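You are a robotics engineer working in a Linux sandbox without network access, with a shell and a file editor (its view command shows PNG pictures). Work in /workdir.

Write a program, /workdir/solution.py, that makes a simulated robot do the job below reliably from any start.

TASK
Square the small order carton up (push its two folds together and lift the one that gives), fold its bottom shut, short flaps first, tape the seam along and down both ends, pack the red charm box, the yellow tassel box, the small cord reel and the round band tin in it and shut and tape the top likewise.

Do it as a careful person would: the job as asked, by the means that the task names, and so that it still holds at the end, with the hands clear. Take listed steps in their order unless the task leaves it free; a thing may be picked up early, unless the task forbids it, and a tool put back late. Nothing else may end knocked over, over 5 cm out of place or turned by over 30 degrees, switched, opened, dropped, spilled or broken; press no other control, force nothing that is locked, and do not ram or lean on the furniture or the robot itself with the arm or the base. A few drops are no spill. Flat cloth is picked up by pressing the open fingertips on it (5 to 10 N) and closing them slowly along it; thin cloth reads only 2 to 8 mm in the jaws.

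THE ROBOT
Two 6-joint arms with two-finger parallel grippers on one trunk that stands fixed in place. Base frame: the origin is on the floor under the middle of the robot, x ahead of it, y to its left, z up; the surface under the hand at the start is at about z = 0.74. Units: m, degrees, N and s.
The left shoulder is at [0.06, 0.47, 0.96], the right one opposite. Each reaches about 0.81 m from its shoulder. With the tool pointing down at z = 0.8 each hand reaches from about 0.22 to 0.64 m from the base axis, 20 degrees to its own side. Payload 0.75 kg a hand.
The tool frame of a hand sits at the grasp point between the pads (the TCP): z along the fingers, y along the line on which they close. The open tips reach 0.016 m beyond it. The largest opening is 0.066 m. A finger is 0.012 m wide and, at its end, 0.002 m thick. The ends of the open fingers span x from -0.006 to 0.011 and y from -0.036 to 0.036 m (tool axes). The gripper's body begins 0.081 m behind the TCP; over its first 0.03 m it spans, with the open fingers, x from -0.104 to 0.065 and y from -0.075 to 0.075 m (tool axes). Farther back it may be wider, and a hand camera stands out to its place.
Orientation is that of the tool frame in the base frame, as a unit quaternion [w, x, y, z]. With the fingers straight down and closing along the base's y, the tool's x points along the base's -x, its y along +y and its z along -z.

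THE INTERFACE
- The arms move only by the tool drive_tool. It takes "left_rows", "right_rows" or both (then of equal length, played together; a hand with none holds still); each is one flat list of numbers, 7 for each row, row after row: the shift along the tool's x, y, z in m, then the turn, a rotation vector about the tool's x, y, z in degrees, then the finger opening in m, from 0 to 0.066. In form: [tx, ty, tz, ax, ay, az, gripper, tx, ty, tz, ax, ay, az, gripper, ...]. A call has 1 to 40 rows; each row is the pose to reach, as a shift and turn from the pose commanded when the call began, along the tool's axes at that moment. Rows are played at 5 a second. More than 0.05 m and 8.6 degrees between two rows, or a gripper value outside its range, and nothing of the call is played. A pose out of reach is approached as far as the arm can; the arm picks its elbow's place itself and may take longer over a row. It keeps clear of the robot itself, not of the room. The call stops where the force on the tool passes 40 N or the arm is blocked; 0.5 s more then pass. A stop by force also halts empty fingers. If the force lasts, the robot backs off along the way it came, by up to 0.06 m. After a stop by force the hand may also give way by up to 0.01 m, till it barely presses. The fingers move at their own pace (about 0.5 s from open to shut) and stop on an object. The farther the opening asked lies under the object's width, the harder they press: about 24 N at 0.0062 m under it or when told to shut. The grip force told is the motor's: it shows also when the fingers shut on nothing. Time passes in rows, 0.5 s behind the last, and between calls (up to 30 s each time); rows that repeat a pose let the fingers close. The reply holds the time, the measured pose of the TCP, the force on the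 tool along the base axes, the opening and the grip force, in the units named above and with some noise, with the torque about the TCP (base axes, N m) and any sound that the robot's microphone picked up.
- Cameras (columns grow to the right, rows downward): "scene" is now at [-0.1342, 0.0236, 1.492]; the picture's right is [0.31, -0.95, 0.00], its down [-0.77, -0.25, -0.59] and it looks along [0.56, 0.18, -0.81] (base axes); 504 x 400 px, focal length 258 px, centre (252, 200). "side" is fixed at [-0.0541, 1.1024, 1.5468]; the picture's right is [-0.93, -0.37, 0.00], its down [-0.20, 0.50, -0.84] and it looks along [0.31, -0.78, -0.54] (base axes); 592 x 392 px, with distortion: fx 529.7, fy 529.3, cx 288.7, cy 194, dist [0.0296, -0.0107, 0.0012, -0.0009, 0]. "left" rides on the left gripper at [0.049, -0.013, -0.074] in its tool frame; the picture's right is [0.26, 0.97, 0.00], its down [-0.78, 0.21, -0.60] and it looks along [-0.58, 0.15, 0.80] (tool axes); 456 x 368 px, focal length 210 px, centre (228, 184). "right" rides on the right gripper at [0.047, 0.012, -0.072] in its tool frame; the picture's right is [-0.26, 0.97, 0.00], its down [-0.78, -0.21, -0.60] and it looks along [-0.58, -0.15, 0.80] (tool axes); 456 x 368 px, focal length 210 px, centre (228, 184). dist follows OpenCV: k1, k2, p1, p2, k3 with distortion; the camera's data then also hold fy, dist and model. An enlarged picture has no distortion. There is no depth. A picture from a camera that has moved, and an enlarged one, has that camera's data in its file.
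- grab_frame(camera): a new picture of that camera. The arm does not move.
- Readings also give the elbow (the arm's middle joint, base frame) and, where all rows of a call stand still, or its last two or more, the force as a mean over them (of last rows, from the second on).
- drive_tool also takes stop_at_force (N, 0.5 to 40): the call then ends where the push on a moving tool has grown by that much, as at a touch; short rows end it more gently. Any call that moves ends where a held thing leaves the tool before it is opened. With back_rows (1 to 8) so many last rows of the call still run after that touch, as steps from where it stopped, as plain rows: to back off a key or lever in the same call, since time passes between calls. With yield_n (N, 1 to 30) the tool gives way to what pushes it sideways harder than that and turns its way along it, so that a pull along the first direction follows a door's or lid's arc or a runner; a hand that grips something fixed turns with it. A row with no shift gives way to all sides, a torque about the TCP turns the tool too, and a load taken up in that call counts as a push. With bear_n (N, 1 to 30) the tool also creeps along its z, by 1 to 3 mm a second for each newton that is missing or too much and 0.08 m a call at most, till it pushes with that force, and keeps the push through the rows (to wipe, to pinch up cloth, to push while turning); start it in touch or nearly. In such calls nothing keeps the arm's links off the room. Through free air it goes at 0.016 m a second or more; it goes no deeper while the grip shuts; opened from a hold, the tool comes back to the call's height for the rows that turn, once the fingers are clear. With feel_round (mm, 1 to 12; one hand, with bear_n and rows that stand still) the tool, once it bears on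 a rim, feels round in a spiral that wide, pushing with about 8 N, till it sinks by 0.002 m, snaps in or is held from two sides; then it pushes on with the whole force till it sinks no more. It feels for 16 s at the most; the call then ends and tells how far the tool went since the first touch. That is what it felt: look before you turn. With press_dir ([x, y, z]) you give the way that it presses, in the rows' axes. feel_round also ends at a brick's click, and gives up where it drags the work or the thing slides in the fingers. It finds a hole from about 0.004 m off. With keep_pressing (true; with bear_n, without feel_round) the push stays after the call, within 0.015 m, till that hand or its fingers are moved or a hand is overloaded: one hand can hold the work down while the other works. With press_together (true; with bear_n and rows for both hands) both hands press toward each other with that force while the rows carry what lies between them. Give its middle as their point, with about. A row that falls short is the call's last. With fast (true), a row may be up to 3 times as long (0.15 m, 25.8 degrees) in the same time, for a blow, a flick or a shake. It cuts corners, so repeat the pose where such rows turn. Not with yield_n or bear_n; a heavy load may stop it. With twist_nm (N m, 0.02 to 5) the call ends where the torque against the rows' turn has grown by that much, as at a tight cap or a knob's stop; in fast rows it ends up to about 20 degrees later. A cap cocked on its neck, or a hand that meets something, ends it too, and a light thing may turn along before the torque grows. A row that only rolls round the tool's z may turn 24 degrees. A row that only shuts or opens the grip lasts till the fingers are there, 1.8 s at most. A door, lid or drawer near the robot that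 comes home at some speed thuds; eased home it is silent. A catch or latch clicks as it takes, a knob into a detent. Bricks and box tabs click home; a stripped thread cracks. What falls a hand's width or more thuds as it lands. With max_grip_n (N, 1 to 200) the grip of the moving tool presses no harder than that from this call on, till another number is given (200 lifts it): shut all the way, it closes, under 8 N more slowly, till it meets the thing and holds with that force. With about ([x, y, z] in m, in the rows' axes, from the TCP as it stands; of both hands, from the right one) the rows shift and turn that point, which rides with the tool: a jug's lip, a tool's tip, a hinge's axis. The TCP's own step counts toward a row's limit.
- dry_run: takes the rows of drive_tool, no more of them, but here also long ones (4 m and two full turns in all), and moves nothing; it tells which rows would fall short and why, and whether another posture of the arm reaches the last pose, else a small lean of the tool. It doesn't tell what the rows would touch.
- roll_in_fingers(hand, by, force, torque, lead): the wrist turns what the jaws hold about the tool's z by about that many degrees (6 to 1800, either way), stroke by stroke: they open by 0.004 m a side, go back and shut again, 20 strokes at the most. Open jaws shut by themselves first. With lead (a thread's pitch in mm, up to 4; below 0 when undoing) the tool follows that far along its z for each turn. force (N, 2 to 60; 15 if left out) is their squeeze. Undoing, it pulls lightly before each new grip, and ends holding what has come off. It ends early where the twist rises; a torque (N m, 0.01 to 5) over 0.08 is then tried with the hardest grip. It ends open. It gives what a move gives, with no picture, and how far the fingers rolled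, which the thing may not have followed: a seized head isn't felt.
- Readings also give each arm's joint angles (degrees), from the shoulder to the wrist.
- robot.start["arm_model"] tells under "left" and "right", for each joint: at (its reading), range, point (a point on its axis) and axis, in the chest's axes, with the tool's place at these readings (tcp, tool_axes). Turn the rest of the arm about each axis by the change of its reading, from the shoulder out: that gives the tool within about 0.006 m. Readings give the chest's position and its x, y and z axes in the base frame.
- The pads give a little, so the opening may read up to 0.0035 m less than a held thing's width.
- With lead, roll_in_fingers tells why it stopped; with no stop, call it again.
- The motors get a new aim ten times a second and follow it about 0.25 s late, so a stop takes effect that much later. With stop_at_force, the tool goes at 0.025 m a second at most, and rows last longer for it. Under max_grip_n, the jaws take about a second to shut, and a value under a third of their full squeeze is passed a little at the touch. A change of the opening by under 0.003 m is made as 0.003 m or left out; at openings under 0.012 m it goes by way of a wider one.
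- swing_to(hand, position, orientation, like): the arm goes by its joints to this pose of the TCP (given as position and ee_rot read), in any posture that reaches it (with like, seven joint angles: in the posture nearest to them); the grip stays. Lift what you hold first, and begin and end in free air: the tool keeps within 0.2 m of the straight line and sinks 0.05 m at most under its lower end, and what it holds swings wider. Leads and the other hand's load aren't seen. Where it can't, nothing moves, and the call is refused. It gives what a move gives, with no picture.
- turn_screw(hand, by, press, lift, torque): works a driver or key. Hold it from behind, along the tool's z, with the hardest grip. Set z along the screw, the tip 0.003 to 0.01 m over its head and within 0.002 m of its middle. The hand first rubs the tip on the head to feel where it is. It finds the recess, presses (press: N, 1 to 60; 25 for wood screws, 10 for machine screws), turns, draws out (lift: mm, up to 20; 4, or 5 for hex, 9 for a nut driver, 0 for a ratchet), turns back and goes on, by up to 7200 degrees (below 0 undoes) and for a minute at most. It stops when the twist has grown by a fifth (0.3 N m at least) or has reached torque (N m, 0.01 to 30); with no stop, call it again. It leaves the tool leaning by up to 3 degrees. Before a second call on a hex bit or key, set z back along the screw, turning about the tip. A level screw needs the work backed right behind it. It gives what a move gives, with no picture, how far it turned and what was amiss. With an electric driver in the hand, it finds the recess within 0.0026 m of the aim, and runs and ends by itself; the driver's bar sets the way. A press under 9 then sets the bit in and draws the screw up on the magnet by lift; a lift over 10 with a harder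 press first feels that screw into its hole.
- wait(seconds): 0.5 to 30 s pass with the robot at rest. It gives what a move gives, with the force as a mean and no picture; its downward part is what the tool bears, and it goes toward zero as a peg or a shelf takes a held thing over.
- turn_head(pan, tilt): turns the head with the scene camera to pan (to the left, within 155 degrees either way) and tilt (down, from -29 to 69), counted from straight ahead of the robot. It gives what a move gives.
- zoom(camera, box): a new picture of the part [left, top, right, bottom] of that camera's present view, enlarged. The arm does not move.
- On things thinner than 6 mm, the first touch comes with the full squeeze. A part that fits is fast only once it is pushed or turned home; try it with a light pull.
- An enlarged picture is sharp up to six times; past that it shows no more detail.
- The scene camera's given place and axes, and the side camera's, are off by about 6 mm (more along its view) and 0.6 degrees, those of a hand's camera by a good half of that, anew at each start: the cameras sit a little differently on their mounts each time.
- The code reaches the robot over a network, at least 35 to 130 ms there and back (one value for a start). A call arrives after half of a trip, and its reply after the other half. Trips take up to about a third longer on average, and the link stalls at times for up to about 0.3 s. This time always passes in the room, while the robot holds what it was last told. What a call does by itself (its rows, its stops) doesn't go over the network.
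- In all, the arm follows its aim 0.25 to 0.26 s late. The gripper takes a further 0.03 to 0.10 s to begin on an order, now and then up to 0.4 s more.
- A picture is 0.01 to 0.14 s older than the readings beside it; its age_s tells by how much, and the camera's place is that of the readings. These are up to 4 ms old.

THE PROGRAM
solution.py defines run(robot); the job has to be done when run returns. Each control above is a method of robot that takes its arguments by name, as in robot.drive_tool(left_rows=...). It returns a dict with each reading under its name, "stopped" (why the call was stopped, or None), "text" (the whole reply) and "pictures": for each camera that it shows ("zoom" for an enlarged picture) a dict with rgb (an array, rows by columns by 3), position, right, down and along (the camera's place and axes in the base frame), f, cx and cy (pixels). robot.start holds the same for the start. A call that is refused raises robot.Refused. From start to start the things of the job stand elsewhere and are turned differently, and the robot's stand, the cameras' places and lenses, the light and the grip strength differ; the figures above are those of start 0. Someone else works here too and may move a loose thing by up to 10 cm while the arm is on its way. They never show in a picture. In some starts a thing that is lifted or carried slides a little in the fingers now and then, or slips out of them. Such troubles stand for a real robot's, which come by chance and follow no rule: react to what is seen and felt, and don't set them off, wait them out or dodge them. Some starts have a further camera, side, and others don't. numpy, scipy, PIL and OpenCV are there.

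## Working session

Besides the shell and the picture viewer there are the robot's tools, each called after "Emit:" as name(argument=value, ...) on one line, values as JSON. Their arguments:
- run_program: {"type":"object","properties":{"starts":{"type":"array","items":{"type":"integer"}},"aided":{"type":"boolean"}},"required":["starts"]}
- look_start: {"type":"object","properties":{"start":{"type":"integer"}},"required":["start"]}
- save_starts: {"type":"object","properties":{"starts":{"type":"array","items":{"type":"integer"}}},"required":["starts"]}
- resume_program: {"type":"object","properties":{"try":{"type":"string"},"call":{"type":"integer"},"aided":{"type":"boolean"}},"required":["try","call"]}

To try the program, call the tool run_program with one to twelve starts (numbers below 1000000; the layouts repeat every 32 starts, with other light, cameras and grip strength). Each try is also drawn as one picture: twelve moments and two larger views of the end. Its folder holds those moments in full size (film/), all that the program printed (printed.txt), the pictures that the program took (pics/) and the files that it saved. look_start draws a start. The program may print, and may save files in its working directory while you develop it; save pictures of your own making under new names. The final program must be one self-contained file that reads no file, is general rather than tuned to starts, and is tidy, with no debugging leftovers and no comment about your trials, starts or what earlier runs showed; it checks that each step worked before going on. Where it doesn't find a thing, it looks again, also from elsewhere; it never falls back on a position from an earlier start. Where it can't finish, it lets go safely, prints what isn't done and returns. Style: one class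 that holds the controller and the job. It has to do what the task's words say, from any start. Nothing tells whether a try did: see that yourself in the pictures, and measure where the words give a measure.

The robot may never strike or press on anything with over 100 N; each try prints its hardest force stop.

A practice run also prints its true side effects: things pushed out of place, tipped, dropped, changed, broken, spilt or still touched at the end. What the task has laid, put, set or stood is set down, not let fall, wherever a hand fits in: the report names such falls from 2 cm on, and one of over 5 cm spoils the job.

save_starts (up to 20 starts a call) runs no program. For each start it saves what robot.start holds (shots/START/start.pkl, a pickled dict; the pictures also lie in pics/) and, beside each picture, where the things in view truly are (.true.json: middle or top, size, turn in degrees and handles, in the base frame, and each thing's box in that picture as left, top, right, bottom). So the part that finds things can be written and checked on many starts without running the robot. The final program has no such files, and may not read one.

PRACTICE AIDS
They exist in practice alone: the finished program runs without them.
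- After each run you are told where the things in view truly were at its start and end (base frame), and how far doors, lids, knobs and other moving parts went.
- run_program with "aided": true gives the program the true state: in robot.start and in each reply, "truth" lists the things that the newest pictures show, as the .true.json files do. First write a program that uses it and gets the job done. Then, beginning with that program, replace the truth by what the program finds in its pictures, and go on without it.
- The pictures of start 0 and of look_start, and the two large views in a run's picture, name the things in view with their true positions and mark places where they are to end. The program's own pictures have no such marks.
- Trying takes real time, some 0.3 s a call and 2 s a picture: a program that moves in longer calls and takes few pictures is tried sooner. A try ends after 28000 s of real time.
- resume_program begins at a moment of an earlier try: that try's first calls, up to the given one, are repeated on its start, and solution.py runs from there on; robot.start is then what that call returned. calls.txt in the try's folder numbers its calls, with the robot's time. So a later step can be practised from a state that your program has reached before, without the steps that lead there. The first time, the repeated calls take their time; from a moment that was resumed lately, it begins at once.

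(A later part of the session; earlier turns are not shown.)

```bash
cd /workdir && cat src/ctrl.py
```

```text
    # ---------------------------------------------------------------- readings and moves

    def call(self, name, **arguments):
        try:
            reply = getattr(self.robot, name)(**arguments)
        except self.robot.Refused as refusal:
            raise Trouble(f'the robot refused {name}: {refusal}') from None
        if 'left_position' in reply:
            self.now = reply
        return reply

    def pose(self, hand):
        w, x, y, z = self.now[hand + '_ee_rot']
        return vec(*self.now[hand + '_position']), Rotation.from_quat([x, y, z, w]).as_matrix()

    def joints(self, hand):
        return posture(hand, *self.pose(hand))

    def force(self, hand):
        return vec(*self.now[hand + '_force'])

    def width(self, hand):
        return self.now[hand + '_finger_gap']

    def tip(self, hand):
        p, R = self.pose(hand)
        return p + TIP * R[:, 2]

    def rebase(self, hand):
        """Takes the measured pose as the one aimed at, as the robot does after a stop."""
        self.sent[hand] = self.pose(hand)
        self.goal[hand] = Way(*self.pose(hand))
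        self.lead[hand], self.strain[hand] = np.zeros(6), np.zeros(6)

    def anchor(self, hand):
        """Books what a free hand is off its goal as an offset, which later moves make up for."""
        (p, R), goal = self.pose(hand), self.goal[hand]
        p0, R0 = forward(hand, posture(hand, goal.p, goal.R) + self.lead[hand])
        self.offset[hand] = self.sent[hand][0] - p0 + goal.p - p, goal.R @ R.T @ self.sent[hand][1] @ R0.T

    def command(self, hand, before, q, strain):
        """The pose to command so that the arm gets from one posture to the next against friction and load."""
        change = q - before
        self.lead[hand] = np.clip(self.lead[hand] + 4 * change, -DRAG, DRAG)
        p, R = forward(hand, q + self.lead[hand] + strain)
        return p + self.offset[hand][0], self.offset[hand][1] @ R

    def subdivided(self, rows):
        """The rows, with more put in where a step is longer than the robot takes."""
        fine = []
        for last, row in zip([self.sent, *rows], rows):
            parts = int(max(max(norm(row[h][0] - last[h][0]) / 0.048, norm(rotvec(last[h][1].T @ row[h][1])) / 8.3) for h in row)) + 1
            fine += [{h: (*between(last[h], row[h], (k + 1) / parts), row[h][2]) for h in row} for k in range(parts)]
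        return fine

    def play(self, tracks, bearing=None, **options):
        """Plays equally long lists of (position, orientation, opening); returns whether it got to their end."""
        rows = [dict(zip(tracks, row)) for row in zip(*tracks.values())]
        while rows:
            rows = self.subdivided(rows)
            count = 1
            while count < min(40, len(rows)) and all(norm(rotvec(self.sent[h][1].T @ rows[count][h][1])) < 150 for h in tracks):
                count += 1
            part, rows, lists = rows[:count], rows[count:], {}
            for h in tracks:
                p0, R0 = self.sent[h]
                lists[h + '_rows'] = [round(float(v), 5) for p, R, gap in (row[h] for row in part)
                                      for v in (*(R0.T @ (p - p0)), *rotvec(R0.T @ R), np.clip(gap, 0, OPEN))]
                if bearing is not None:
                    options.update(bear_n=norm(bearing), press_dir=list(R0.T @ unit(bearing)))
            reply = self.call('drive_tool', **lists, **options)
            followed = bearing is None and 'out of reach' not in reply['text']  # otherwise the robot aims at where it is
            for h in tracks:
                self.sent[h], self.gap[h] = part[-1][h][:2] if followed else self.pose(h), part[-1][h][2]
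            if reply['stopped']:
                for h in tracks:
                    self.rebase(h)
                if 'held thing' in reply['stopped'] and not any(self.held[h] for h in tracks):
                    return False
                raise Trouble(reply['stopped'].split(';')[0])
        return True

    def go(self, step=0.03, hold=0, left=None, right=None, **options):
        """Moves one hand or both in straight lines through waypoints, by about step per row."""
        ways = {h: [w] if isinstance(w, Way) else list(w) for h, w in (('left', left), ('right', right)) if w}
        tracks = {h: [] for h in ways}
        at = {h: posture(h, *self.goal[h][:2]) for h in ways}
        for k in range(max(map(len, ways.values()))):
            to = {h: w[min(k, len(w) - 1)] for h, w in ways.items()}
            count = int(max(max(norm(to[h].p - self.goal[h].p) / step, norm(rotvec(self.goal[h].R.T @ to[h].R)) / 6.5) for h in ways) - 1e-3) + 1
            for h, way in to.items():
                strain = np.zeros(6)
                if way.force is not None:
                    q = posture(h, way.p, way.R)
                    strain = np.degrees(torques(h, q, way.force, way.at) / STIFFNESS)
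                    strain *= MOST_STRAIN / max(MOST_STRAIN, norm(forward(h, q + strain)[0] - way.p))
                gap = (tracks[h][-1][2] if tracks[h] else self.gap[h]) if way.gap is None else way.gap
                for s in np.arange(1, count + 1) / count:
                    q = posture(h, *between(self.goal[h], way, s))
                    q = np.clip(at[h] + wrap(q - at[h]), LOWEST - vec(2, 5, 4, 3, 12, 2), HIGHEST + 1)
                    tracks[h].append((*self.command(h, at[h], q, self.strain[h] + s * (strain - self.strain[h])), gap))
                    at[h] = q
                self.goal[h], self.strain[h] = way, strain
        return self.play({h: t + t[-1:] * hold for h, t in tracks.items()}, **options)

    def settle(self, *hands, tolerance=0.002):
        """Brings free hands exactly to their goals."""
        for _ in range(2):
            off = [h for h in hands if norm(self.pose(h)[0] - self.goal[h].p) > tolerance]
            for h in off:
                self.anchor(h)
            if off:
                self.go(**{h: self.goal[h] for h in off})

    def grip(self, hand, gap, **options):
        goal = self.goal[hand]
        return self.go(hold=2, **{hand: goal._replace(gap=gap)}, **options)

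    def press(self, hand, force, rows=7, **options):
        """Creeps down till the hand bears on something with this force."""
        self.go(hold=rows, bearing=-force * Z, **{hand: self.goal[hand]}, **options)
        self.rebase(hand)

    def travel(self, hand, way):
        """Moves a free hand to a waypoint by its joints, round whatever is in the way."""
        end = posture(hand, way.p, way.R)
        if slack(end) < -3:
            raise Trouble(f'the {hand} hand cannot reach its place')
        if way.gap is not None:
            self.gap[hand] = way.gap
        if self.now[hand + '_joint angles'][5] < 0:
            self.unflip(hand)
        chain = self.route(hand, posture(hand, *self.goal[hand][:2]), end)
        if chain is None:
            raise Trouble(f'the {hand} hand has no free way')
        track = []
        for a, b in zip(chain, chain[1:]):
            p, R = forward(hand, np.linspace(a, b, 21))
            speed = max(np.linalg.norm(np.diff(p, axis=0), axis=1).max() / 0.038, np.abs(b - a).max() / 200,
                        np.linalg.norm(rotvec(R[:-1].transpose(0, 2, 1) @ R[1:]), axis=1).max() / 7)
            qs = np.linspace(a, b, int(20 * speed) + 2)
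            track += [(*self.command(hand, q0, q1, 0), self.gap[hand]) for q0, q1 in zip(qs, qs[1:])]
        self.goal[hand], self.strain[hand] = Way(way.p, way.R), np.zeros(6)
        self.play({hand: track + track[-1:]})
        self.anchor(hand)

    def unflip(self, hand):
        """Brings a wrist that has bent through straight back to its usual side."""
        p, R = self.pose(hand)
        p = vec(*p[:2], max(p[2], 1.0))
        self.go(**{hand: Way(p, R)})
        like = np.insert(posture(hand, p, DOWN) * np.where([1, 0, 0, 1, 0, 1], -SIDE[hand], 1), 2, 0)
        self.call('swing_to', hand=hand, position=list(p), orientation=[0, 0, 1, 0], like=list(like))
        self.rebase(hand)

    def balls(self, hand):
        return np.vstack([hand_shape(self.gap[hand]), *(LOAD[self.held[hand].name] if self.held[hand] else [])])

    def clearance(self, hand, qs, boxes):
        """How far each of these postures keeps from the boxes and from the other arm."""
        centres, radii = arm_shape(hand, qs, self.balls(hand))
        others, sizes = arm_shape(OTHER[hand], self.joints(OTHER[hand]), self.balls(OTHER[hand]))
        apart = (np.linalg.norm(centres[:, :, None] - others[0], axis=-1) - sizes).min(-1)
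        for box in boxes:
            apart = np.minimum(apart, box_distance(centres, box))
        return (apart - radii).min(-1)

    def route(self, hand, start, end, margin=0.035):
        """The shortest chain of postures found from start to end that keeps clear of everything."""
        boxes = self.obstacles()
        ends = [(forward(hand, q), min(margin, self.clearance(hand, q, boxes)[0]) - 0.003) for q in (start, end)]

        def free(chain):
            qs = np.vstack([np.linspace(a, b, int(np.abs(b - a).max() / 3) + 2) for a, b in zip(chain, chain[1:])])
            gone = np.cumsum(np.abs(np.diff(qs, axis=0, prepend=qs[:1])) @ vec(8, 8, 6, 2, 3, 2) / 1000)
            need = np.minimum(margin, np.minimum(ends[0][1] + 0.1 * gone, ends[1][1] + 0.1 * (gone[-1] - gone)))
            reach = np.linalg.norm((links(hand, qs)[1] - shoulder(hand))[:, :2], axis=1)
            return reach.min() >= min(0.14, reach[0], reach[-1]) - 0.01 and (self.clearance(hand, qs, boxes) >= need).all()

        def length(chain):
            return sum(np.max(np.abs(b - a) * vec(1.5, 1.5, 1.5, 1, 1, 1)) for a, b in zip(chain, chain[1:]))

        def near(p, R, size):
            away = unit(shoulder(hand) - p) * rng.random() + Z * rng.random() - R[:, 2] * rng.random() + 0.4 * rng.normal(size=3)
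            return posture(hand, p + size * rng.random() * unit(away), R)

        if free([start, end]):
            return [start, end]
        rng, best = np.random.default_rng(0), None
        for attempt in range(1500):
            if best and attempt > 250:
                break
            size = 0.15 + 0.25 * rng.random()
            vias = [near(*pose, size) for pose, _ in ends]
            middle = (vias[0] + vias[1]) / 2 + rng.normal(size=6) * vec(20, 15, 15, 15, 15, 15) + vec(15 * SIDE[hand], -15, 0, 0, 0, 0)
            vias = [vias[:1], vias[1:], vias, [middle], [vias[0], middle, vias[1]]][attempt % 5]
            chain = [start, *vias, end]
            if min(map(slack, vias)) >= 0 and (not best or length(chain) < length(best)) and free(chain):
                best = chain
        return best
```

```bash
cd /workdir && sed -n 1,420p src/job.py
```

```text
DOWN = aim(0, 0, 180)
FOLD = 0.205  # half the length of the flat carton
END, WALL = 0.122, 0.0868  # half the outer length and width of the squared carton
RIM = {'bottom': 0.927, 'top': 0.843}  # height of the walls' upper edge, by the side that is up
FOLDING = vec(0.385, 0.025, 0), 100.0  # where the carton stands, and its yaw
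TAPING = (vec(0.385, -0.085, 0), 148.0), (vec(0.38, -0.095, 0), 144.0), (vec(0.375, -0.1, 0), 139.0)
RED, YELLOW, REEL, TIN, GUN = 'red charm box', 'yellow tassel box', 'small cord reel', 'round band tin', 'tape gun'
SIZE = {RED: vec(0.11, 0.052, 0.036), YELLOW: vec(0.125, 0.045, 0.032), REEL: vec(0.054, 0.054, 0.038),
        TIN: vec(0.054, 0.054, 0.03), GUN: vec(0.307, 0.125, 0.058)}
HAND = {RED: 'left', YELLOW: 'left', REEL: 'right', TIN: 'right', GUN: 'right'}
GRASP_HEIGHT = 0.027
# The tape gun's axes run from handle to roller, to the left and up, as it lies on the table.
ROLL = vec(0.0345, 0.009, 0)  # from the middle of the gun
ROLLER = vec(0.1415, -0.053, 0)
HANDLE = vec(-0.039, -0.017, 0)
GUN_TOOL = frame(vec(sin(50), 0, -cos(50)), -Y)  # the hand, once the gun has sagged against it
GUN_TCP = vec(-0.19, 0.0353, -0.008)  # from the roller
GUN_LEVEL = 0.77
SHAPE = {**{name: [cuboid((*-SIZE[name][:2] / 2, TABLE), (*SIZE[name][:2] / 2, TABLE + SIZE[name][2]))] for name in (RED, YELLOW)},
         REEL: [drum(0.027, 0.776, 0.778), drum(0.023, 0.742, 0.776), drum(0.027, 0.74, 0.742)], TIN: [drum(0.023, 0.77, 0.77)],
         GUN: [drum(0.0545, 0.746, 0.794, ROLL), drum(0.0125, 0.746, 0.794, ROLLER), cuboid((-0.1535, -0.0275, 0.751), (-0.0315, -0.0065, 0.787)),
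               np.array([(x, y, z) for x, y in ((0.083, 0.034), (0.131, -0.059)) for z in (0.746, 0.794)])]}
TINT = {RED: ['red'], YELLOW: ['yellow'], REEL: ['white', 'red'], TIN: ['blue'], GUN: ['red', 'orange', 'yellow']}
LOAD = {name: [(x * (SIZE[name][0] - 0.05) / 2, 0, 0.005, 0.032) for x in (-1, 0, 1)] for name in (RED, YELLOW, REEL, TIN)}
LOAD[GUN] = [(*GUN_TOOL.T @ (vec(x, y, 0) - GUN_TCP), radius) for x, y, radius in ((0, 0, 0.035), (-0.05, 0.02, 0.04), (-0.107, 0.062, 0.06), (-0.28, 0.036, 0.025))]
PACKING = {YELLOW: (0.03, 0.036, 0, 22), RED: (0.03, -0.028, 0, -8), TIN: (0.064, -0.028, 0.036, 0), REEL: (0.002, -0.028, 0.036, 0)}  # u, n, height, lean
PLATFORM = cuboid((-0.1, -0.7, 0.83), (0.186, 0.7, 0.83))
SPRUNG = 53.0  # the angle to which a folded long flap springs back
FLAT = 4.0  # the angle between the walls of the flat carton


def bending(angle):
    """The force that folds a long flap, by its angle."""
    return np.interp(angle, [-30, 0, 10, 35, 60], [3, 6, 9.5, 9.5, 7])


class Job:
    """Squares, shuts, tapes and packs the carton. Its axes are u, along it to the left, and n, across it and away."""

    def __init__(self, robot):
        self.robot, self.now = robot, robot.start
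        self.sent, self.goal, self.lead, self.strain = {}, {}, {}, {}
        self.offset = {hand: (np.zeros(3), np.eye(3)) for hand in HANDS}
        for hand in HANDS:
            self.rebase(hand)
        self.gap = {hand: OPEN for hand in HANDS}
        self.held = {hand: None for hand in HANDS}
        self.miss = {}  # how far, in its own axes, a hand was found to lie from where it reads
        self.failures = 0  # of the present step
        self.pressing = False  # whether the left hand keeps the flaps shut
        self.mount = {camera: np.zeros(6) for camera in ('scene', *HANDS)}
        self.stance, self.centre, self.yaw = 'lying', vec(0.42, 0, TABLE), 90.0
        self.skew, self.flaps = FLAT, (0, 0, 0)  # the angles of the walls, and of the near, far and short flaps
        self.things = {}  # middle and yaw of what lies on the table
        self.leaflet = block((0.6, -0.45, 0.7), (1.0, 0.35, 1.05))
        self.edge, self.wall = 0.22, -0.6  # x of the table's near edge, and y of the wall on its right
        self.taping, self.gun_tcp = TAPING[0], GUN_TCP
#CTRL
    def obstacles(self):
        boxes = [block((0.15, -1, 0), (1.2, 1, TABLE)), block((-0.4, -0.7, 0), (0.18, 0.7, 0.83)), self.leaflet,
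                 block((0.6, 0.25, 0.7), (0.9, 0.65, 0.88)), block((-0.5, -1.5, 0), (1.2, self.wall, 2))]
        half = np.abs(carton(self.stance, self.skew, self.flaps[0] if self.flaps[0] < 0 else -6) - TABLE * Z).max((0, 1))
        boxes.append((vec(*self.centre[:2], TABLE), turn(Z, self.yaw), half))
        return boxes + [(middle, turn(Z, yaw), SIZE[name] / 2) for name, (middle, yaw) in self.things.items()]

    def both(self, ways, **options):
        """Moves both hands through a list of (left, right) waypoints."""
        return self.go(left=[w[0] for w in ways], right=[w[1] for w in ways], **options)

    def off_goal(self, hand):
        return self.pose(hand)[0] - self.goal[hand].p

    def free_hands(self):
        return [hand for hand in HANDS if not self.held[hand] and not (hand == 'left' and self.pressing)]

    def park(self, *hands):
        for hand in hands:
            home = Way(vec(0.33, 0.4 * SIDE[hand], 1.12), DOWN)
            if norm(self.goal[hand].p - home.p) > 0.01:
                self.travel(hand, home)

    def at(self, along, across, up=0.0):
        return self.centre + heading(self.yaw) * along + heading(self.yaw - 90) * across + Z * up

    def approach(self, ways):
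        """Brings both hands to the waypoints that a function gives for the carton, following it if it has been moved."""
        for _ in range(3):
            for hand, way in zip(HANDS, ways()):
                self.travel(hand, way)
            before = self.centre, self.yaw, self.skew
            if not self.sight_carton() or norm(self.centre - before[0]) < 0.015 and abs(self.yaw - before[1]) < 5:
                self.centre, self.yaw, self.skew = before
                return
        raise Trouble('the carton does not stay where it is')

    def retreat(self):
        """Lets go of everything: puts back what the hands hold, and draws them back along their fingers."""
        self.pressing = False
        for hand in HANDS:
            self.rebase(hand)
            p, R = self.pose(hand)
            if self.held[hand] and self.width(hand) < 0.01:
                self.things[self.held[hand].name], self.held[hand] = self.held[hand].place, None
            if self.clearance(hand, self.joints(hand), self.obstacles())[0] < 0.02:
                back = 0.1 * Z if self.held[hand] else 0.03 * Z - 0.06 * R[:, 2]
                self.go(step=0.015, **{hand: Way(p + back, R)})
        self.park(*self.free_hands())
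        for hand in HANDS:
            if self.held[hand]:
                self.put_back(hand)
                self.park(hand)

    def attempt(self, step, tries=5):
        """Does a step; where it fails, the hands let go and it begins anew."""
        for self.failures in range(tries):
            try:
                return step()
            except Trouble as trouble:
                self.note('trouble', str(trouble))
                if self.failures == tries - 1:
                    raise
                self.retreat()
                if self.things:
                    self.find_carton()
#SEE
    # ---------------------------------------------------------------- squaring

    def pusher(self, tip, tilt, force=None):
        """The left fingertips, side by side against the left fold."""
        return tip_at(tip, turn(Z, self.yaw - 90) @ turn(X, -tilt) @ frame(-Z, X), 0.04, force)

    def lifter(self, tip, swivel, tilt, force=None):
        """The lower right fingertip against the right fold; unswivelled, the upper one reaches over the carton."""
        R = turn(Z, self.yaw - 90 + swivel) @ turn(X, tilt) @ DOWN
        return Way(tip - TIP * R[:, 2] + R[:, 1] * OPEN / 2 + heading(self.yaw) * 0.008 * sin(swivel), R, OPEN, force, tip)

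    def lifter_tip(self):
        return self.tip('right') - self.pose('right')[1][:, 1] * OPEN / 2

    def touch_table(self, hand, tip):
        """Lowers a hand till it bears on the table; returns the height that its fingertip then reads."""
        for _ in range(2):
            self.press(hand, 4, rows=11)
            self.note('touch', tip()[2])
            if tip()[2] < TABLE + 0.012:
                return tip()[2]
        raise Trouble(f'the {hand} hand did not get down to the table')

    def flatten(self):
        """Presses a half open carton flat again."""
        def on_top(up, force=0.0):
            return tip_at(self.at(-0.02, 0, up), aim(azimuth(self.centre - shoulder(hand)), 20, 180), OPEN, -force * Z)

        hand = 'left' if self.centre[1] > 0.02 else 'right'
        self.travel(hand, on_top(0.05 + 0.173 * sin(self.skew)))
        self.go(step=0.012, **{hand: on_top(0.014, 6)})
        self.call('wait', seconds=12)
        self.go(**{hand: on_top(0.12)})
        self.skew = FLAT
        self.find_carton()

    def square(self):
        """Pushes the folds together, lifts the right one and bends the walls past square, so that they spring back to it."""
        def beside(up):
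            return self.pusher(self.at(FOLD + 0.02, 0, up), 16), self.lifter(self.at(-FOLD - 0.018, 0, up), swivel, 22)

        if self.skew > 70:
            return
        if self.skew > 8:
            self.flatten()
        if self.failures:
            self.make_room()
        swivel = max(-85, -7 - self.yaw)
        self.approach(partial(beside, 0.08))
        self.both([beside(0.05), beside(0.02)], step=0.012)
        self.settle(*HANDS)
        ground = self.touch_table('left', partial(self.tip, 'left')), self.touch_table('right', self.lifter_tip)
        u = heading(self.yaw)
        self.both([[self.goal[hand]._replace(force=-SIDE[hand] * push * u - 5 * Z, at=self.tip(hand)) for hand in HANDS] for push in range(2, 20, 2)], hold=3)
        left, right = (vec(*tip[:2], height) for tip, height in zip((self.tip('left'), self.lifter_tip() + 0.008 * u), ground))
        self.note('folds', (left - self.centre) @ u, (right - self.centre) @ u, ground)
        if abs((left - right) @ u - 2 * FOLD - 0.008) > 0.022:
            raise Trouble('the fingertips missed the folds')
        slide, more = np.clip((left - 0.125 * u)[1] - 0.01, 0, 0.18), 0.0

        def opened(angle):
            """Once the left wall is steep, the left fingertips leave the table and the carton slides to the right."""
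            shift = u * np.interp(angle, [56, 70], [0, -slide])
            rise = np.interp(angle, [44, 56, 70], [0, 0.008, 0.014])
            across, down = unit(vec(0.24 + 0.17 * cos(angle), 0.17 * sin(angle)))
            push = min(20, 3.4 / (sin(angle) * across - cos(angle) * down)) + more
            fold = right + shift + u * 0.17 * (1 - cos(angle)) + Z * (0.17 * sin(angle) + np.interp(angle, [40, 85], [0.002, -0.018]))
            return (self.pusher(left + shift + rise * (Z - 0.3 * u), np.interp(angle, [48, 85], [16, 42]), -push * across * u + Z * np.interp(angle, [30, 44], [-3, 0])),
                    self.lifter(fold, np.interp(angle, [25, 70], [swivel, 0]), np.interp(angle, [60, 85], [22, 30]), push * (across * u - down * Z)))

        for angles in ((6, 12, 17, 22), (30, 37, 44, 50, 56), (63, 70), (78, 85), (85,), (85,)):
            self.both([opened(a) for a in angles], step=0.012, hold=1)
            self.note('opened', angles[-1], more)
            lag = (self.off_goal('left') - self.off_goal('right')) @ u
            if abs(lag) > 0.035:
                raise Trouble('a fingertip slipped off its fold')
            more = np.clip(more + 170 * lag * (angles[0] > 25), -1.5, 7)
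        self.press('right', 12, keep_pressing=True)
        self.go(step=0.02, left=[moved(self.goal['left'], shift) for shift in (0.02 * u + 0.015 * Z, 0.12 * u + 0.2 * Z - 0.06 * X)])
        self.rebase('right')
        corner = self.lifter_tip() + 0.005 * u
        height = corner[2] - TABLE - 0.002

        def leaning(angle, up):
            tip = corner - u * height * cos(angle) + Z * (height * (sin(angle) - 1) + up)
            return self.lifter(tip, 0, np.interp(angle, [114, 140], [30, 35]), None if up else Z * np.interp(angle, [96, 114, 125], [-15, -10, -5]))

        self.centre, self.skew = vec(*(left - (slide + 0.12) * u)[:2], TABLE), 86
        self.go(step=0.01, hold=1, right=[leaning(a, 0) for a in (92, 96, 102, 108, 114, 122, 130, 139)])
        self.note('leaning')
        self.call('wait', seconds=10)
        self.go(step=0.015, right=[leaning(a, 0.01) for a in range(130, 60, -10)] + [moved(leaning(70, 0.05), -0.05 * u)])
        self.find_carton()
        if self.skew < 70:
            raise Trouble('the carton sank back')

    # ---------------------------------------------------------------- carrying the carton

    @staticmethod
    def clamp(middle, yaw, roll, left_tilt, right_tilt, right_roll, gap, force=0.0, out=0.0, twist=0.0):
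        """Fingertips against both ends: the open left ones steer the carton, and the shut right ones are its pivot."""
        u = heading(yaw)
        reach = u * (END + 0.003 + out)
        return (tip_at(middle + reach, turn(Z, twist) @ turn(u, roll) @ aim(yaw + 180, left_tilt, 180), gap, -force * u),
                tip_at(middle - reach, aim(yaw, right_tilt, right_roll), 0.0, force * u))

    def carry(self, force, path, stance, flaps, place):
        """Clamps the carton by its ends and takes it along a path of the clamp, after which it has a new stance, flaps and place."""
        def check_clamp():
            self.note('clamped')
            if abs(norm(self.tip('left') - self.tip('right')) - 2 * END - 0.008) > 0.025:
                raise Trouble('the hands do not hold the carton by its ends')

        self.approach(lambda: self.clamp(path()[0][0] + 0.03 * Z, *path()[0][1:], out=0.035))
        poses = path()
        first, last, twist = poses[0], poses[-1], 0
        self.both([self.clamp(*first, out=0.02)])
        self.settle(*HANDS)
        self.both([self.clamp(*first, force=force)], step=0.005, hold=2)
        for pair in zip(poses, poses[1:]):
            check_clamp()
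            self.both([self.clamp(*[a + (b - a) * s for a, b in zip(*pair)], force=force) for s in np.arange(1, 7) / 6], step=0.02)
        self.stance, self.flaps, self.centre, self.yaw, self.skew = stance, flaps, vec(*place[:2], RIM[stance]), last[1], 90
        check_clamp()
        down = last[0] - 0.004 * Z, *last[1:]
        for _ in range(4):
            self.both([self.clamp(*down, force=6, twist=twist)], step=0.005, hold=2)
            if stance == 'top' or flaps[2] or not self.sight_carton() or abs(self.skew - 90) < 1.5 or abs(self.yaw - last[1]) > 12:
                break
            twist = np.clip(twist + self.skew - 90, -18, 18)  # the left wall turns with the left hand, which trues the corners
        self.both([self.clamp(*pose, out=out, twist=twist) for pose, out in ((last, 0.01), (last, 0.03), ((last[0] + 0.03 * Z, *last[1:]), 0.04))], step=0.012)
        self.find_carton()

    def stand_up(self):
        """Rolls the lying carton a quarter turn onto its top flaps."""
        def path():
            start, end = self.at(0, 0, 0.1235), place + 0.877 * Z + heading(yaw - 90) * 0.035
            tilt = np.interp(self.yaw, [68, 80], [100, 90])
            poses = [(start, self.yaw, 90, tilt, 78), (start + 0.13 * Z, self.yaw, 90, tilt, 82), (end + 0.09 * Z, yaw, 180, 90, 82), (end, yaw, 180, 104, 82)]
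            return [(*pose, pose[2] - 225, 0.06) for pose in poses]

        place, yaw = FOLDING
        if self.stance == 'lying':
            self.carry(10, path, 'bottom', self.flaps, place)

    def slide(self, place, yaw, leeway=1.0):
        """Slides the standing carton along the table and turns it, till it stands square at a place."""
        def pose(centre, yaw):
            tilt = 6 if self.flaps[2] else 62
            return vec(*centre[:2], RIM[self.stance] - 0.02) - heading(yaw - 90) * 0.02, yaw, 0, tilt, tilt, 180, 0.06

        for _ in range(3):
            if max(norm((self.centre - place)[:2]) / 0.014, abs(self.yaw - yaw) / 4.5) < leeway and (self.flaps[2] or abs(self.skew - 90) < 3.5):
                return
            self.carry(8, lambda: [pose(self.centre, self.yaw), pose(place, self.yaw), pose(place, yaw)], self.stance, self.flaps, place)

    def turn_over(self):
        """Turns the carton from its top flaps onto its taped bottom."""
        def path():
            start, high = self.at(0, 0, -0.075), place + 0.96 * Z
            poses = [(start, self.yaw, 180, 112, 80), (start + 0.03 * Z, self.yaw, 180, 100, 82), (high, yaw, 180, 90, 82),
                     (high, yaw, 90, 90, 82), (high, yaw - 5, 0, 90, 82), (place + 0.816 * Z, yaw - 5, 0, 79, 63)]
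            return [(*pose, pose[2] - 90, 0.035) for pose in poses]

        place, yaw = FOLDING
        if self.stance == 'bottom':
            self.slide(self.taping[0], yaw)
            self.carry(12, path, 'top', (0, 0, 0), place)

    # ---------------------------------------------------------------- flaps

    def fold_short_flaps(self):
        """Each hand braces an end wall with one finger and bends its flap in with the other, far enough for it to stay flat."""
        def astride(hand, tilt, gap, out, up):
            R = aim(self.yaw + 90 + 90 * SIDE[hand], tilt, 90 * SIDE[hand])
            return tip_at(self.at(SIDE[hand] * (END + out), 0, up) + R[:, 1] * np.sign(R[2, 1]) * gap / 2, R, gap)

        def pair(*pose):
            return [astride(hand, *pose) for hand in HANDS]

        self.slide(*FOLDING, 2.3)
        self.approach(partial(pair, 50, OPEN, 0.06, 0))
        bent = pair(35, OPEN, 0.004, -0.04)
        self.both([pair(50, OPEN, 0.04, -0.005), pair(50, OPEN, 0.004, -0.015), bent], step=0.012, hold=1)
        self.note('shorts in')
        jammed = max(self.off_goal(hand)[2] for hand in HANDS) > 0.014
        if not jammed:
            free = HANDS if self.stance == 'bottom' else ('right',)  # the packed things lie under the left top flap
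            for gap in (0.045, 0.02):
                for _ in range(2):
                    if self.go(step=0.008, hold=4, **{hand: astride(hand, 28, gap, 0.003, -0.05) for hand in free}):
                        break
            self.note('shorts bent')
            self.call('wait', seconds=12)
            self.flaps = *self.flaps[:2], 92
        self.both([bent, pair(50, OPEN, 0.01, 0), pair(50, OPEN, 0.04, 0.03)], step=0.015)
        if jammed:
            raise Trouble('the short flaps jam')
        self.find_carton()

    def on_flap(self, side, along, angle, R, force=0.0, radius=0.071, out=0.003):
        """Shut fingertips on the outer face of the far (side 1) or near (-1) long flap, folded in by this angle.

        While the flap stands upright they also drag it down, which keeps the carton from tipping."""
        outward = side * heading(self.yaw - 90)
        edge, face = Z * cos(angle) - outward * sin(angle), outward * cos(angle) + Z * sin(angle)
        drag = np.interp(angle, [0, 15, 30, 55], [0, 0.45, 0.45, 0]) if force > 0 and radius > 0 else 0
        return tip_at(self.at(along, side * WALL, 0.002) + edge * radius + face * out, R, 0.0, -force * (face + drag * Z))

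    def flap_is_down(self, pusher):
        """Whether the hand that pushes a long flap has come as near to the one that braces the carton as it should."""
        off = self.off_goal(pusher)
        return abs((off - self.off_goal(OTHER[pusher])) @ heading(self.yaw - 90)) < 0.035 and abs(off[2]) < 0.015

    def fold_near_flap(self):
        """The left fingers, astride the far flap, brace the carton and keep the left short flap down."""
        def hold(up, out, force=0.0):
            return tip_at(self.at(0.075, WALL + out - 0.025, up), aim(self.yaw + 180, 55, 180), 0.05, -force * heading(self.yaw - 90) - 0.5 * force * Z)

        def push(angle, force=0.0, out=0.003):
            return self.on_flap(-1, 0.07, angle, aim(self.yaw - 85, np.interp(angle, [0, 90], [tilt, 38]), 90), force, out=out)

        start, tilt = (0, 70) if self.stance == 'bottom' else (-50, 55)
        self.approach(lambda: (moved(hold(0.07, 0.02), 0.08 * heading(self.yaw)), push(start, out=0.035)))
        self.go(step=0.012, left=[hold(0.07, 0.02), hold(0, 0.015), hold(-0.006, 0.002)])
        self.note('held')
        self.both([(hold(-0.006, 0.002, bending(a) * cos(a)), push(a, bending(a))) for a in range(start, 90, 10)]
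                  + [(hold(-0.006, 0.002), push(90, 9))], step=0.012, hold=2)
        self.note('near down')
        down = self.flap_is_down('right')
        if down:
            self.call('wait', seconds=12)
            self.flaps = SPRUNG, 0, 92
        self.go(step=0.015, right=[push(a, out=0.008) for a in (75, 60, 45)] + [push(30, out=0.04)] if down else push(start, out=0.035))
        self.go(step=0.015, left=[hold(0, 0.015), hold(0.06, 0.02), moved(hold(0.08, 0.02), 0.08 * heading(self.yaw))])
        if not down:
            raise Trouble('the near flap did not fold')
        self.find_carton()

    def fold_far_flap(self):
        def push(angle, force=0.0, out=0.003):
            return self.on_flap(1, 0.03, angle, aim(self.yaw + 102, np.interp(angle, [0, 90], [72, 38]), 90), force, out=out)

        def brace(force=0.0, out=0.003):
            return self.on_flap(-1, 0.03, 0, aim(self.yaw - 90, 24, 90), force, -0.012, out)

        self.slide(*self.taping)
        self.approach(lambda: (push(0, out=0.03), brace(out=0.03)))
        self.both([(push(a, bending(a)), brace(bending(a) * cos(a))) for a in range(0, 90, 10)] + [(push(90, 9), brace())], step=0.012, hold=2)
        self.note('far down')
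        if not self.flap_is_down('left'):
            self.both([(push(0, out=0.03), brace(out=0.03))], step=0.015)
            raise Trouble('the far flap did not fold')
        self.call('wait', seconds=12)
        self.flaps = SPRUNG, SPRUNG, 92
        self.both([(push(a, out=0.008), brace(out=0.01)) for a in (75, 60, 45)] + [(push(30, out=0.05), brace(out=0.04))], step=0.015)
        self.find_carton()

    def hold_flaps_shut(self):
        """The open left fingers come down on both sprung long flaps and press them flat."""
        def tent(angle, force=0.0, up=0.0):
            gap = min(OPEN, 2 * (WALL - 0.064 * sin(angle)))
            return tip_at(self.at(0.05, 0, 0.004 + 0.064 * cos(angle) + up), aim(self.yaw + 180, 32, 180), gap, -force * Z)

        self.travel('left', tent(50, up=0.07))
        self.go(left=tent(50, up=0.035))
        self.settle('left')
        self.go(step=0.008, hold=1, left=[tent(*pose) for pose in ((50, 0), (60, 3), (75, 6), (90, 10), (90, 14))])
        self.note('tent')
        if abs(self.off_goal('left')[2]) > 0.012:
            raise Trouble('the long flaps do not lie flat')
        self.pressing = True

    def flare_near_flap(self):
        """Bends the near top flap outward, to make room for a hand in the carton."""
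        def brace(up, out, force=0.0):
            return tip_at(self.at(0.02, WALL - 0.004 - out + OPEN / 2, up), aim(self.yaw + 180, 17, 180), OPEN, force * heading(self.yaw - 90))

        def pull(angle, force=0.0, radius=0.066, out=0.008):
            return self.on_flap(-1, 0.01, -angle, aim(self.yaw, 10, 180), -force, radius, -out)

        self.slide(*FOLDING, 2.3)
        self.approach(lambda: (brace(0.12, 0.022), pull(0, radius=0.125, out=0.03)))
        self.both([(brace(0.025, 0.022), pull(0, out=0.03)), (brace(0.025, 0), pull(0, out=0.014))], step=0.015)
        self.both([(brace(0.025, 0, 6), pull(a, 6, 0.066 + a * 5e-5, 0.006)) for a in range(10, 90, 10)], step=0.012, hold=2)
        self.note('flared')
        self.call('wait', seconds=12)
        self.go(step=0.015, right=[pull(a, out=0.012) for a in (65, 50, 35)] + [pull(15, radius=0.13)])
        self.go(left=[brace(0.025, 0.02), brace(0.13, 0.02)])
        self.flaps = -44, 0, 0
        self.find_carton()

    # ---------------------------------------------------------------- taking things and putting them down
```

```bash
cd /workdir && sed -n 420,660p src/job.py
```

```text
    # ---------------------------------------------------------------- taking things and putting them down

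    def grasp(self, name, middle=None, like=None):
        """The waypoint at which a thing is taken: across a box or the gun's handle, or leaning toward a round thing."""
        middle, yaw = self.things[name][0] if middle is None else middle, self.things[name][1]
        hand, p, outward = HAND[name], vec(*middle[:2], TABLE + GRASP_HEIGHT), azimuth(middle - shoulder(HAND[name]))
        if name == GUN:
            tip = vec(*middle[:2], TABLE + 0.012) + turn(Z, yaw) @ HANDLE
            options = [tip_at(tip, turn(Z, yaw + twist) @ turn(X, 0.6 * twist) @ aim(0, pitch), 0.044)
                       for pitch in (24, 19) for twist in (0, 3, -3, 6, -6, 9, -9)]
        elif hand == 'right':
            options = [Way(p, aim(outward + twist, 32, 180), OPEN) for twist in (0, 15, -15, 30, -30, 45, -45, 60, -60)]
        else:
            options = [Way(p, turn(heading(outward - 90), lean) @ frame(-Z, heading(yaw + side)), OPEN) for lean in (0, 6, 12, 18) for side in (90, -90)]
            options.sort(key=lambda way: way.R[2, 0] > 0.03)
        boxes = [box for box in self.obstacles()[1:] if box[0] is not self.things[name][0]]

        def worth(way):
            qs = np.array([posture(hand, way.p + z * Z, way.R) for z in (0, 0.17 if name == GUN else 0.08)])
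            centres, radii = arm_shape(hand, qs, hand_shape(way.gap))
            return min(2, *map(slack, qs)) + 400 * min(0.008, *((box_distance(centres, box) - radii).min() for box in boxes))

        return max(options, key=worth if like is None else lambda way: np.trace(way.R.T @ like.R))

    def hover(self, name, height):
        """Brings a hand to just above a thing, led by its own camera; returns the waypoint for taking it."""
        hand = HAND[name]
        for _ in range(5):
            self.find(name)
            middle, way = self.things[name][0], self.grasp(name)
            self.travel(hand, moved(way, (height + 0.04) * Z))
            for _ in range(2):
                seen, before, way = self.sight(name, hand), way, self.grasp(name, like=way)
                if not seen or norm(way.p - before.p) > 0.025 or norm(rotvec(way.R.T @ before.R)) > 15:
                    break
                self.go(**{hand: moved(way, height * Z)})
                self.settle(hand, tolerance=0.0015)
            else:
                self.miss[hand] = (middle - self.things[name][0]) @ way.R
                return way
        raise Trouble(f'the {name} is not where it was seen')

    def check_hold(self, hand):
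        name = self.held[hand].name
        if abs(self.width(hand) - (0.022 if name == GUN else SIZE[name][1])) > 0.006:
            raise Trouble(f'the {name} is not in the hand')

    def pick(self, name, lift):
        hand, way = HAND[name], self.hover(name, 0.06 if name == GUN else 0.045)
        self.go(step=0.009, hold=1, **{hand: [moved(way, -0.04 * way.R[:, 2]), way]})
        if self.off_goal(hand)[2] > 0.013:
            raise Trouble(f'a finger landed on the {name}')
        self.settle(hand, tolerance=0.004)
        self.note('at', name)
        self.grip(hand, 0.0, max_grip_n=200 if name == GUN else 12)
        self.call('wait', seconds=1)
        self.note('gripped', name)
        self.held[hand] = Held(name, Way(way.p, way.R), self.things.pop(name))
        self.check_hold(hand)
        self.go(step=0.02, hold=3, **{hand: Way(way.p + lift * Z, way.R)})
        self.check_hold(hand)

    def put_down(self, hand, way, place, lift):
        """Lowers the held thing onto the table, lets go of it and lifts the hand."""
        name = self.held[hand].name
        self.go(step=0.012, hold=2, **{hand: moved(way, (0.002 if name == GUN else -0.002) * Z)})
        self.things[name], self.held[hand] = place, None
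        self.grip(hand, 0.05 if name == GUN else OPEN)
        self.go(step=0.02, **{hand: moved(way, lift * Z)})

    def put_back(self, hand):
        name, way, place = self.held[hand]
        self.travel(hand, moved(way, (0.17 if name == GUN else 0.08) * Z))
        self.put_down(hand, way, place, 0.1)

    def free_room(self, name, middle):
        """How far a thing at this place would keep from the room that the work needs, and from the other things."""
        length, width, _ = SIZE[name]
        points = middle + np.outer(np.linspace(-1, 1, 3) * (length - width) / 2, heading(self.things[name][1]))
        radius = width / 2 * (1 if length == width else 1.3)
        needed = [(vec(*place[:2], TABLE), turn(Z, yaw), vec(END + 0.03, WALL + 0.03, 1))
                  for place, yaw in (FOLDING, self.taping, (self.taping[0], 100), (self.taping[0], 125))]
        needed += [(self.at(side * FOLD, 0), turn(Z, self.yaw), vec(0.04, reach, 1)) for side, reach in ((1, 0.045), (-1, 0.03))]
        others = [(m, turn(Z, yaw), SIZE[other] / 2) for other, (m, yaw) in self.things.items() if other != name]
        others.append((self.centre, turn(Z, self.yaw), vec(FOLD - 0.015, 0.125, 1)))
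        return [min(box_distance(points, box).min() for box in boxes) - radius for boxes in (needed, others)]

    def make_room(self):
        """Chooses where to tape, and moves aside what lies at the folds or where the carton is to stand."""
        def room(place, yaw):
            gun, gun_yaw = self.things[GUN]
            roll = box_distance(gun + turn(Z, gun_yaw) @ ROLL, (place + TABLE * Z, turn(Z, yaw), vec(END, WALL, 1))) - 0.055
            return min(0.025, roll, box_distance(place + 0.9 * Z - 0.27 * heading(yaw), self.leaflet))

        self.taping = max(TAPING, key=lambda choice: room(*choice))
        farthest = min(self.leaflet[0][0] - self.leaflet[2][0] - 0.06, 0.59)
        for name in PACKING:
            if self.failures:
                self.find(name)
            middle, yaw = self.things[name]
            if self.free_room(name, middle)[0] >= 0:
                continue
            places = [vec(x, y, middle[2]) for x in np.arange(self.edge + 0.05, farthest, 0.01)
                      for y in np.arange(0.1, 0.5, 0.01) * np.sign(middle[1] - self.centre[1])]
            place = max(places, key=lambda p: min(0, *(self.free_room(name, p) - vec(0.012, 0.03))) - 0.02 * norm(p - middle))
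            hand, there = HAND[name], self.grasp(name, place)
            self.note('aside', name, middle, place)
            self.pick(name, 0.06)
            there = Way(there.p, there.R if hand == 'right' else self.held[hand].way.R)
            self.travel(hand, moved(there, 0.06 * Z))
            self.put_down(hand, there, (place, yaw), 0.08)
            self.park(hand)
            self.find(name)

    def pack(self, name):
        """The boxes go side by side at the left end, and the round things on top of the red one."""
        hand, (along, across, base, lean) = HAND[name], PACKING[name]
        self.park(OTHER[hand])
        self.pick(name, 0.08)
        self.find_carton()
        taken = self.held[hand].way.R
        R = turn(heading(self.yaw), -lean) @ aim(self.yaw + 180 * (hand == 'left'), -np.degrees(np.arctan2(taken[2, 0], -taken[2, 2])), 180)
        way = Way(self.at(along, across, -0.0955 + base + GRASP_HEIGHT + SIZE[name][1] / 2 * sin(abs(lean))) - R @ self.miss[hand] * (1, 1, 0), R)
        above = moved(way, 0.19 * Z - 0.015 * heading(self.yaw - 90))
        self.travel(hand, above)
        self.go(step=0.02, **{hand: moved(way, 0.04 * Z)})
        self.check_hold(hand)
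        self.settle(hand)
        self.go(step=0.008, hold=1, **{hand: moved(way, -0.002 * Z)})
        self.note('placed', name)
        self.held[hand] = None
        self.grip(hand, min(OPEN, SIZE[name][1] + 0.012))
        self.go(step=0.015, **{hand: [moved(way, 0.04 * Z), above]})

    # ---------------------------------------------------------------- taping

    def roller_at(self, along, up, lean, force=(0, 0)):
        """The gun with its roller in the plane of the seam, leaning toward u and pushing with a force along u and up."""
        u = heading(self.yaw)
        nose, side = -Z * cos(lean) - u * sin(lean), np.cross(Z, u)
        G = np.column_stack([nose, np.cross(side, nose), side])
        roller = self.at(along, 0, up)
        return Way(roller + G @ self.gun_tcp, G @ GUN_TOOL, 0.0, force[0] * u + force[1] * Z, roller)

    def roll(self, *poses, **options):
        self.go(step=0.01, hold=1, right=[self.roller_at(*pose) for pose in poses], **options)
        self.note('roll', poses[-1][:2])

    def roll_on_wall(self, side, lean, heights):
        """Feels for the near (side 1) or far (-1) end wall with the roller, and rolls over it."""
        force = -side * (8.5 + 0.6 * self.failures), 0
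        self.settle('right')
        self.roll((side * (END + 0.012), heights[0], lean, force))
        p, R = self.pose('right')
        along, aside, _ = (p - R @ GUN_TOOL.T @ self.gun_tcp - self.centre) @ turn(Z, self.yaw)
        self.offset['right'] = self.offset['right'][0] - aside * heading(self.yaw + 90), self.offset['right'][1]
        self.roll(*[(along, up, lean, force) for up in heights])

    def lay_tape(self):
        """Lays the tape up the far end, along the seam and down the near end, then draws the gun away to part it."""
        self.gun_tcp = GUN_TCP
        self.travel('right', self.roller_at(-0.15, 0.04, 5))
        self.settle('right')
        self.find_roller()
        self.go(right=[self.roller_at(-0.152, 0, 0), self.roller_at(-0.15, -0.06, -5)])
        self.roll_on_wall(-1, -4, (-0.06, 0))
        self.roll((-0.134, 0.02, 0, (3, 0)), (-0.13, 0.04, 3), (-0.106, 0.036, 3))
        self.settle('right')
        self.roll((-0.106, 0.008, 0))
        self.roll(*[(-0.106, 0.008, 0)] * 7, (-0.025, 0.008, 0), bearing=-6 * Z)
        edge = tip_at(self.at(0, 0.075, 0.003), aim(-88, 38, 180), 0.0, -12 * Z)
        self.go(left=moved(self.goal['left'], 0.05 * Z + 0.02 * heading(self.yaw)))
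        self.travel('left', moved(edge, 0.035 * Z))
        self.go(step=0.01, hold=1, left=edge)
        self.roll(*[(along, 0.008, lean) for along, lean in [(-0.03, 0)] * 7 + [(0, 5), (0.05, 12), (0.126, 20)]], bearing=-6 * Z)
        self.roll((0.135, 0.02, 30), (0.148, 0.012, 54), (0.15, -0.03, 56))
        middle = tip_at(self.at(-0.01, 0.008, 0.003), aim(-88, 33, 180), 0.0, -18 * Z)
        self.go(step=0.012, hold=1, left=[moved(edge, 0.025 * Z), moved(middle, 0.025 * Z), middle])
        self.roll_on_wall(1, 56, (-0.03, -0.01, -0.065))
        self.roll((0.15, -0.04, 54), (0.155, 0.025, 48))
        self.go(left=[moved(middle, 0.03 * Z), moved(edge, 0.06 * Z)])
        self.roll((0.13, 0.1, 24))

    def tape_shows(self, view, points):
        """Whether the card is redder, or gleams, in part of a line across each of these points."""
        steps = np.outer(np.linspace(-0.055, 0.055, 34), heading(self.yaw - 90))
        contrasts = []
        for line in np.array(points)[:, None] + steps:
            card = line[~sample(view, 'grey', line) | sample(view, 'white', line)]
            contrasts.append(len(card) > 20 and max(np.ptp(np.percentile(sample(view, channel, card), (25, 80))) / least
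                                                    for channel, least in (('warmth', 0.045), ('light', 0.12))))
        self.note('taped', np.array(contrasts, float) * 10)
        return min(contrasts) > 1

    def check_tape(self):
        """The head looks at the seam and the near end, and the right hand at the far end."""
        seam = [self.at(along, 0) for along in np.linspace(-0.108, 0.108, 10)]
        if not self.tape_shows(self.look(self.centre, 0.2), seam + [self.at(END, 0, -depth) for depth in (0.012, 0.025, 0.038)]):
            raise Trouble('the tape does not cover the seam and the near end')
        self.travel('right', Way(self.at(-END - 0.05, 0, 0.03), aim(self.yaw, 0, 180), OPEN))
        view = self.picture('right')
        self.park('right')
        if not self.tape_shows(view, [self.at(-END, 0, -depth) for depth in (0.02, 0.032)]):
            raise Trouble('the tape does not run down the far end')

    def seal(self):
        self.slide(*self.taping)
        self.hold_flaps_shut()
        self.pick(GUN, 0.17)
        self.flaps = 90, 90, 92
        self.find_carton()
        self.lay_tape()
        self.pressing = False
        self.park('left')
        self.put_back('right')
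        self.park('right')
        self.find_carton()
        self.check_tape()

    # ---------------------------------------------------------------- the job

    def plan(self):
        def shutting(side):
            return [(f'fold the short {side} flaps', self.fold_short_flaps), (f'fold the near {side} flap', self.fold_near_flap),
                    (f'fold the far {side} flap', self.fold_far_flap), (f'tape the {side}', self.seal)]

        return [('find the things', self.survey), ('make room', self.make_room), ('square the carton', self.square),
                ('stand the carton up', self.stand_up), *shutting('bottom'), ('turn the carton over', self.turn_over),
                ('open the top wide', self.flare_near_flap), *[(f'pack the {name}', partial(self.pack, name)) for name in PACKING], *shutting('top')]

    def run(self):
        steps = self.plan()
        try:
            while steps:
                self.attempt(steps[0][1])
                steps.pop(0)
        except Trouble as trouble:
            print(f'Stopped because {trouble}. Not done: {"; ".join(what for what, _ in steps)}.')
            with suppress(Trouble):
                self.retreat()
```

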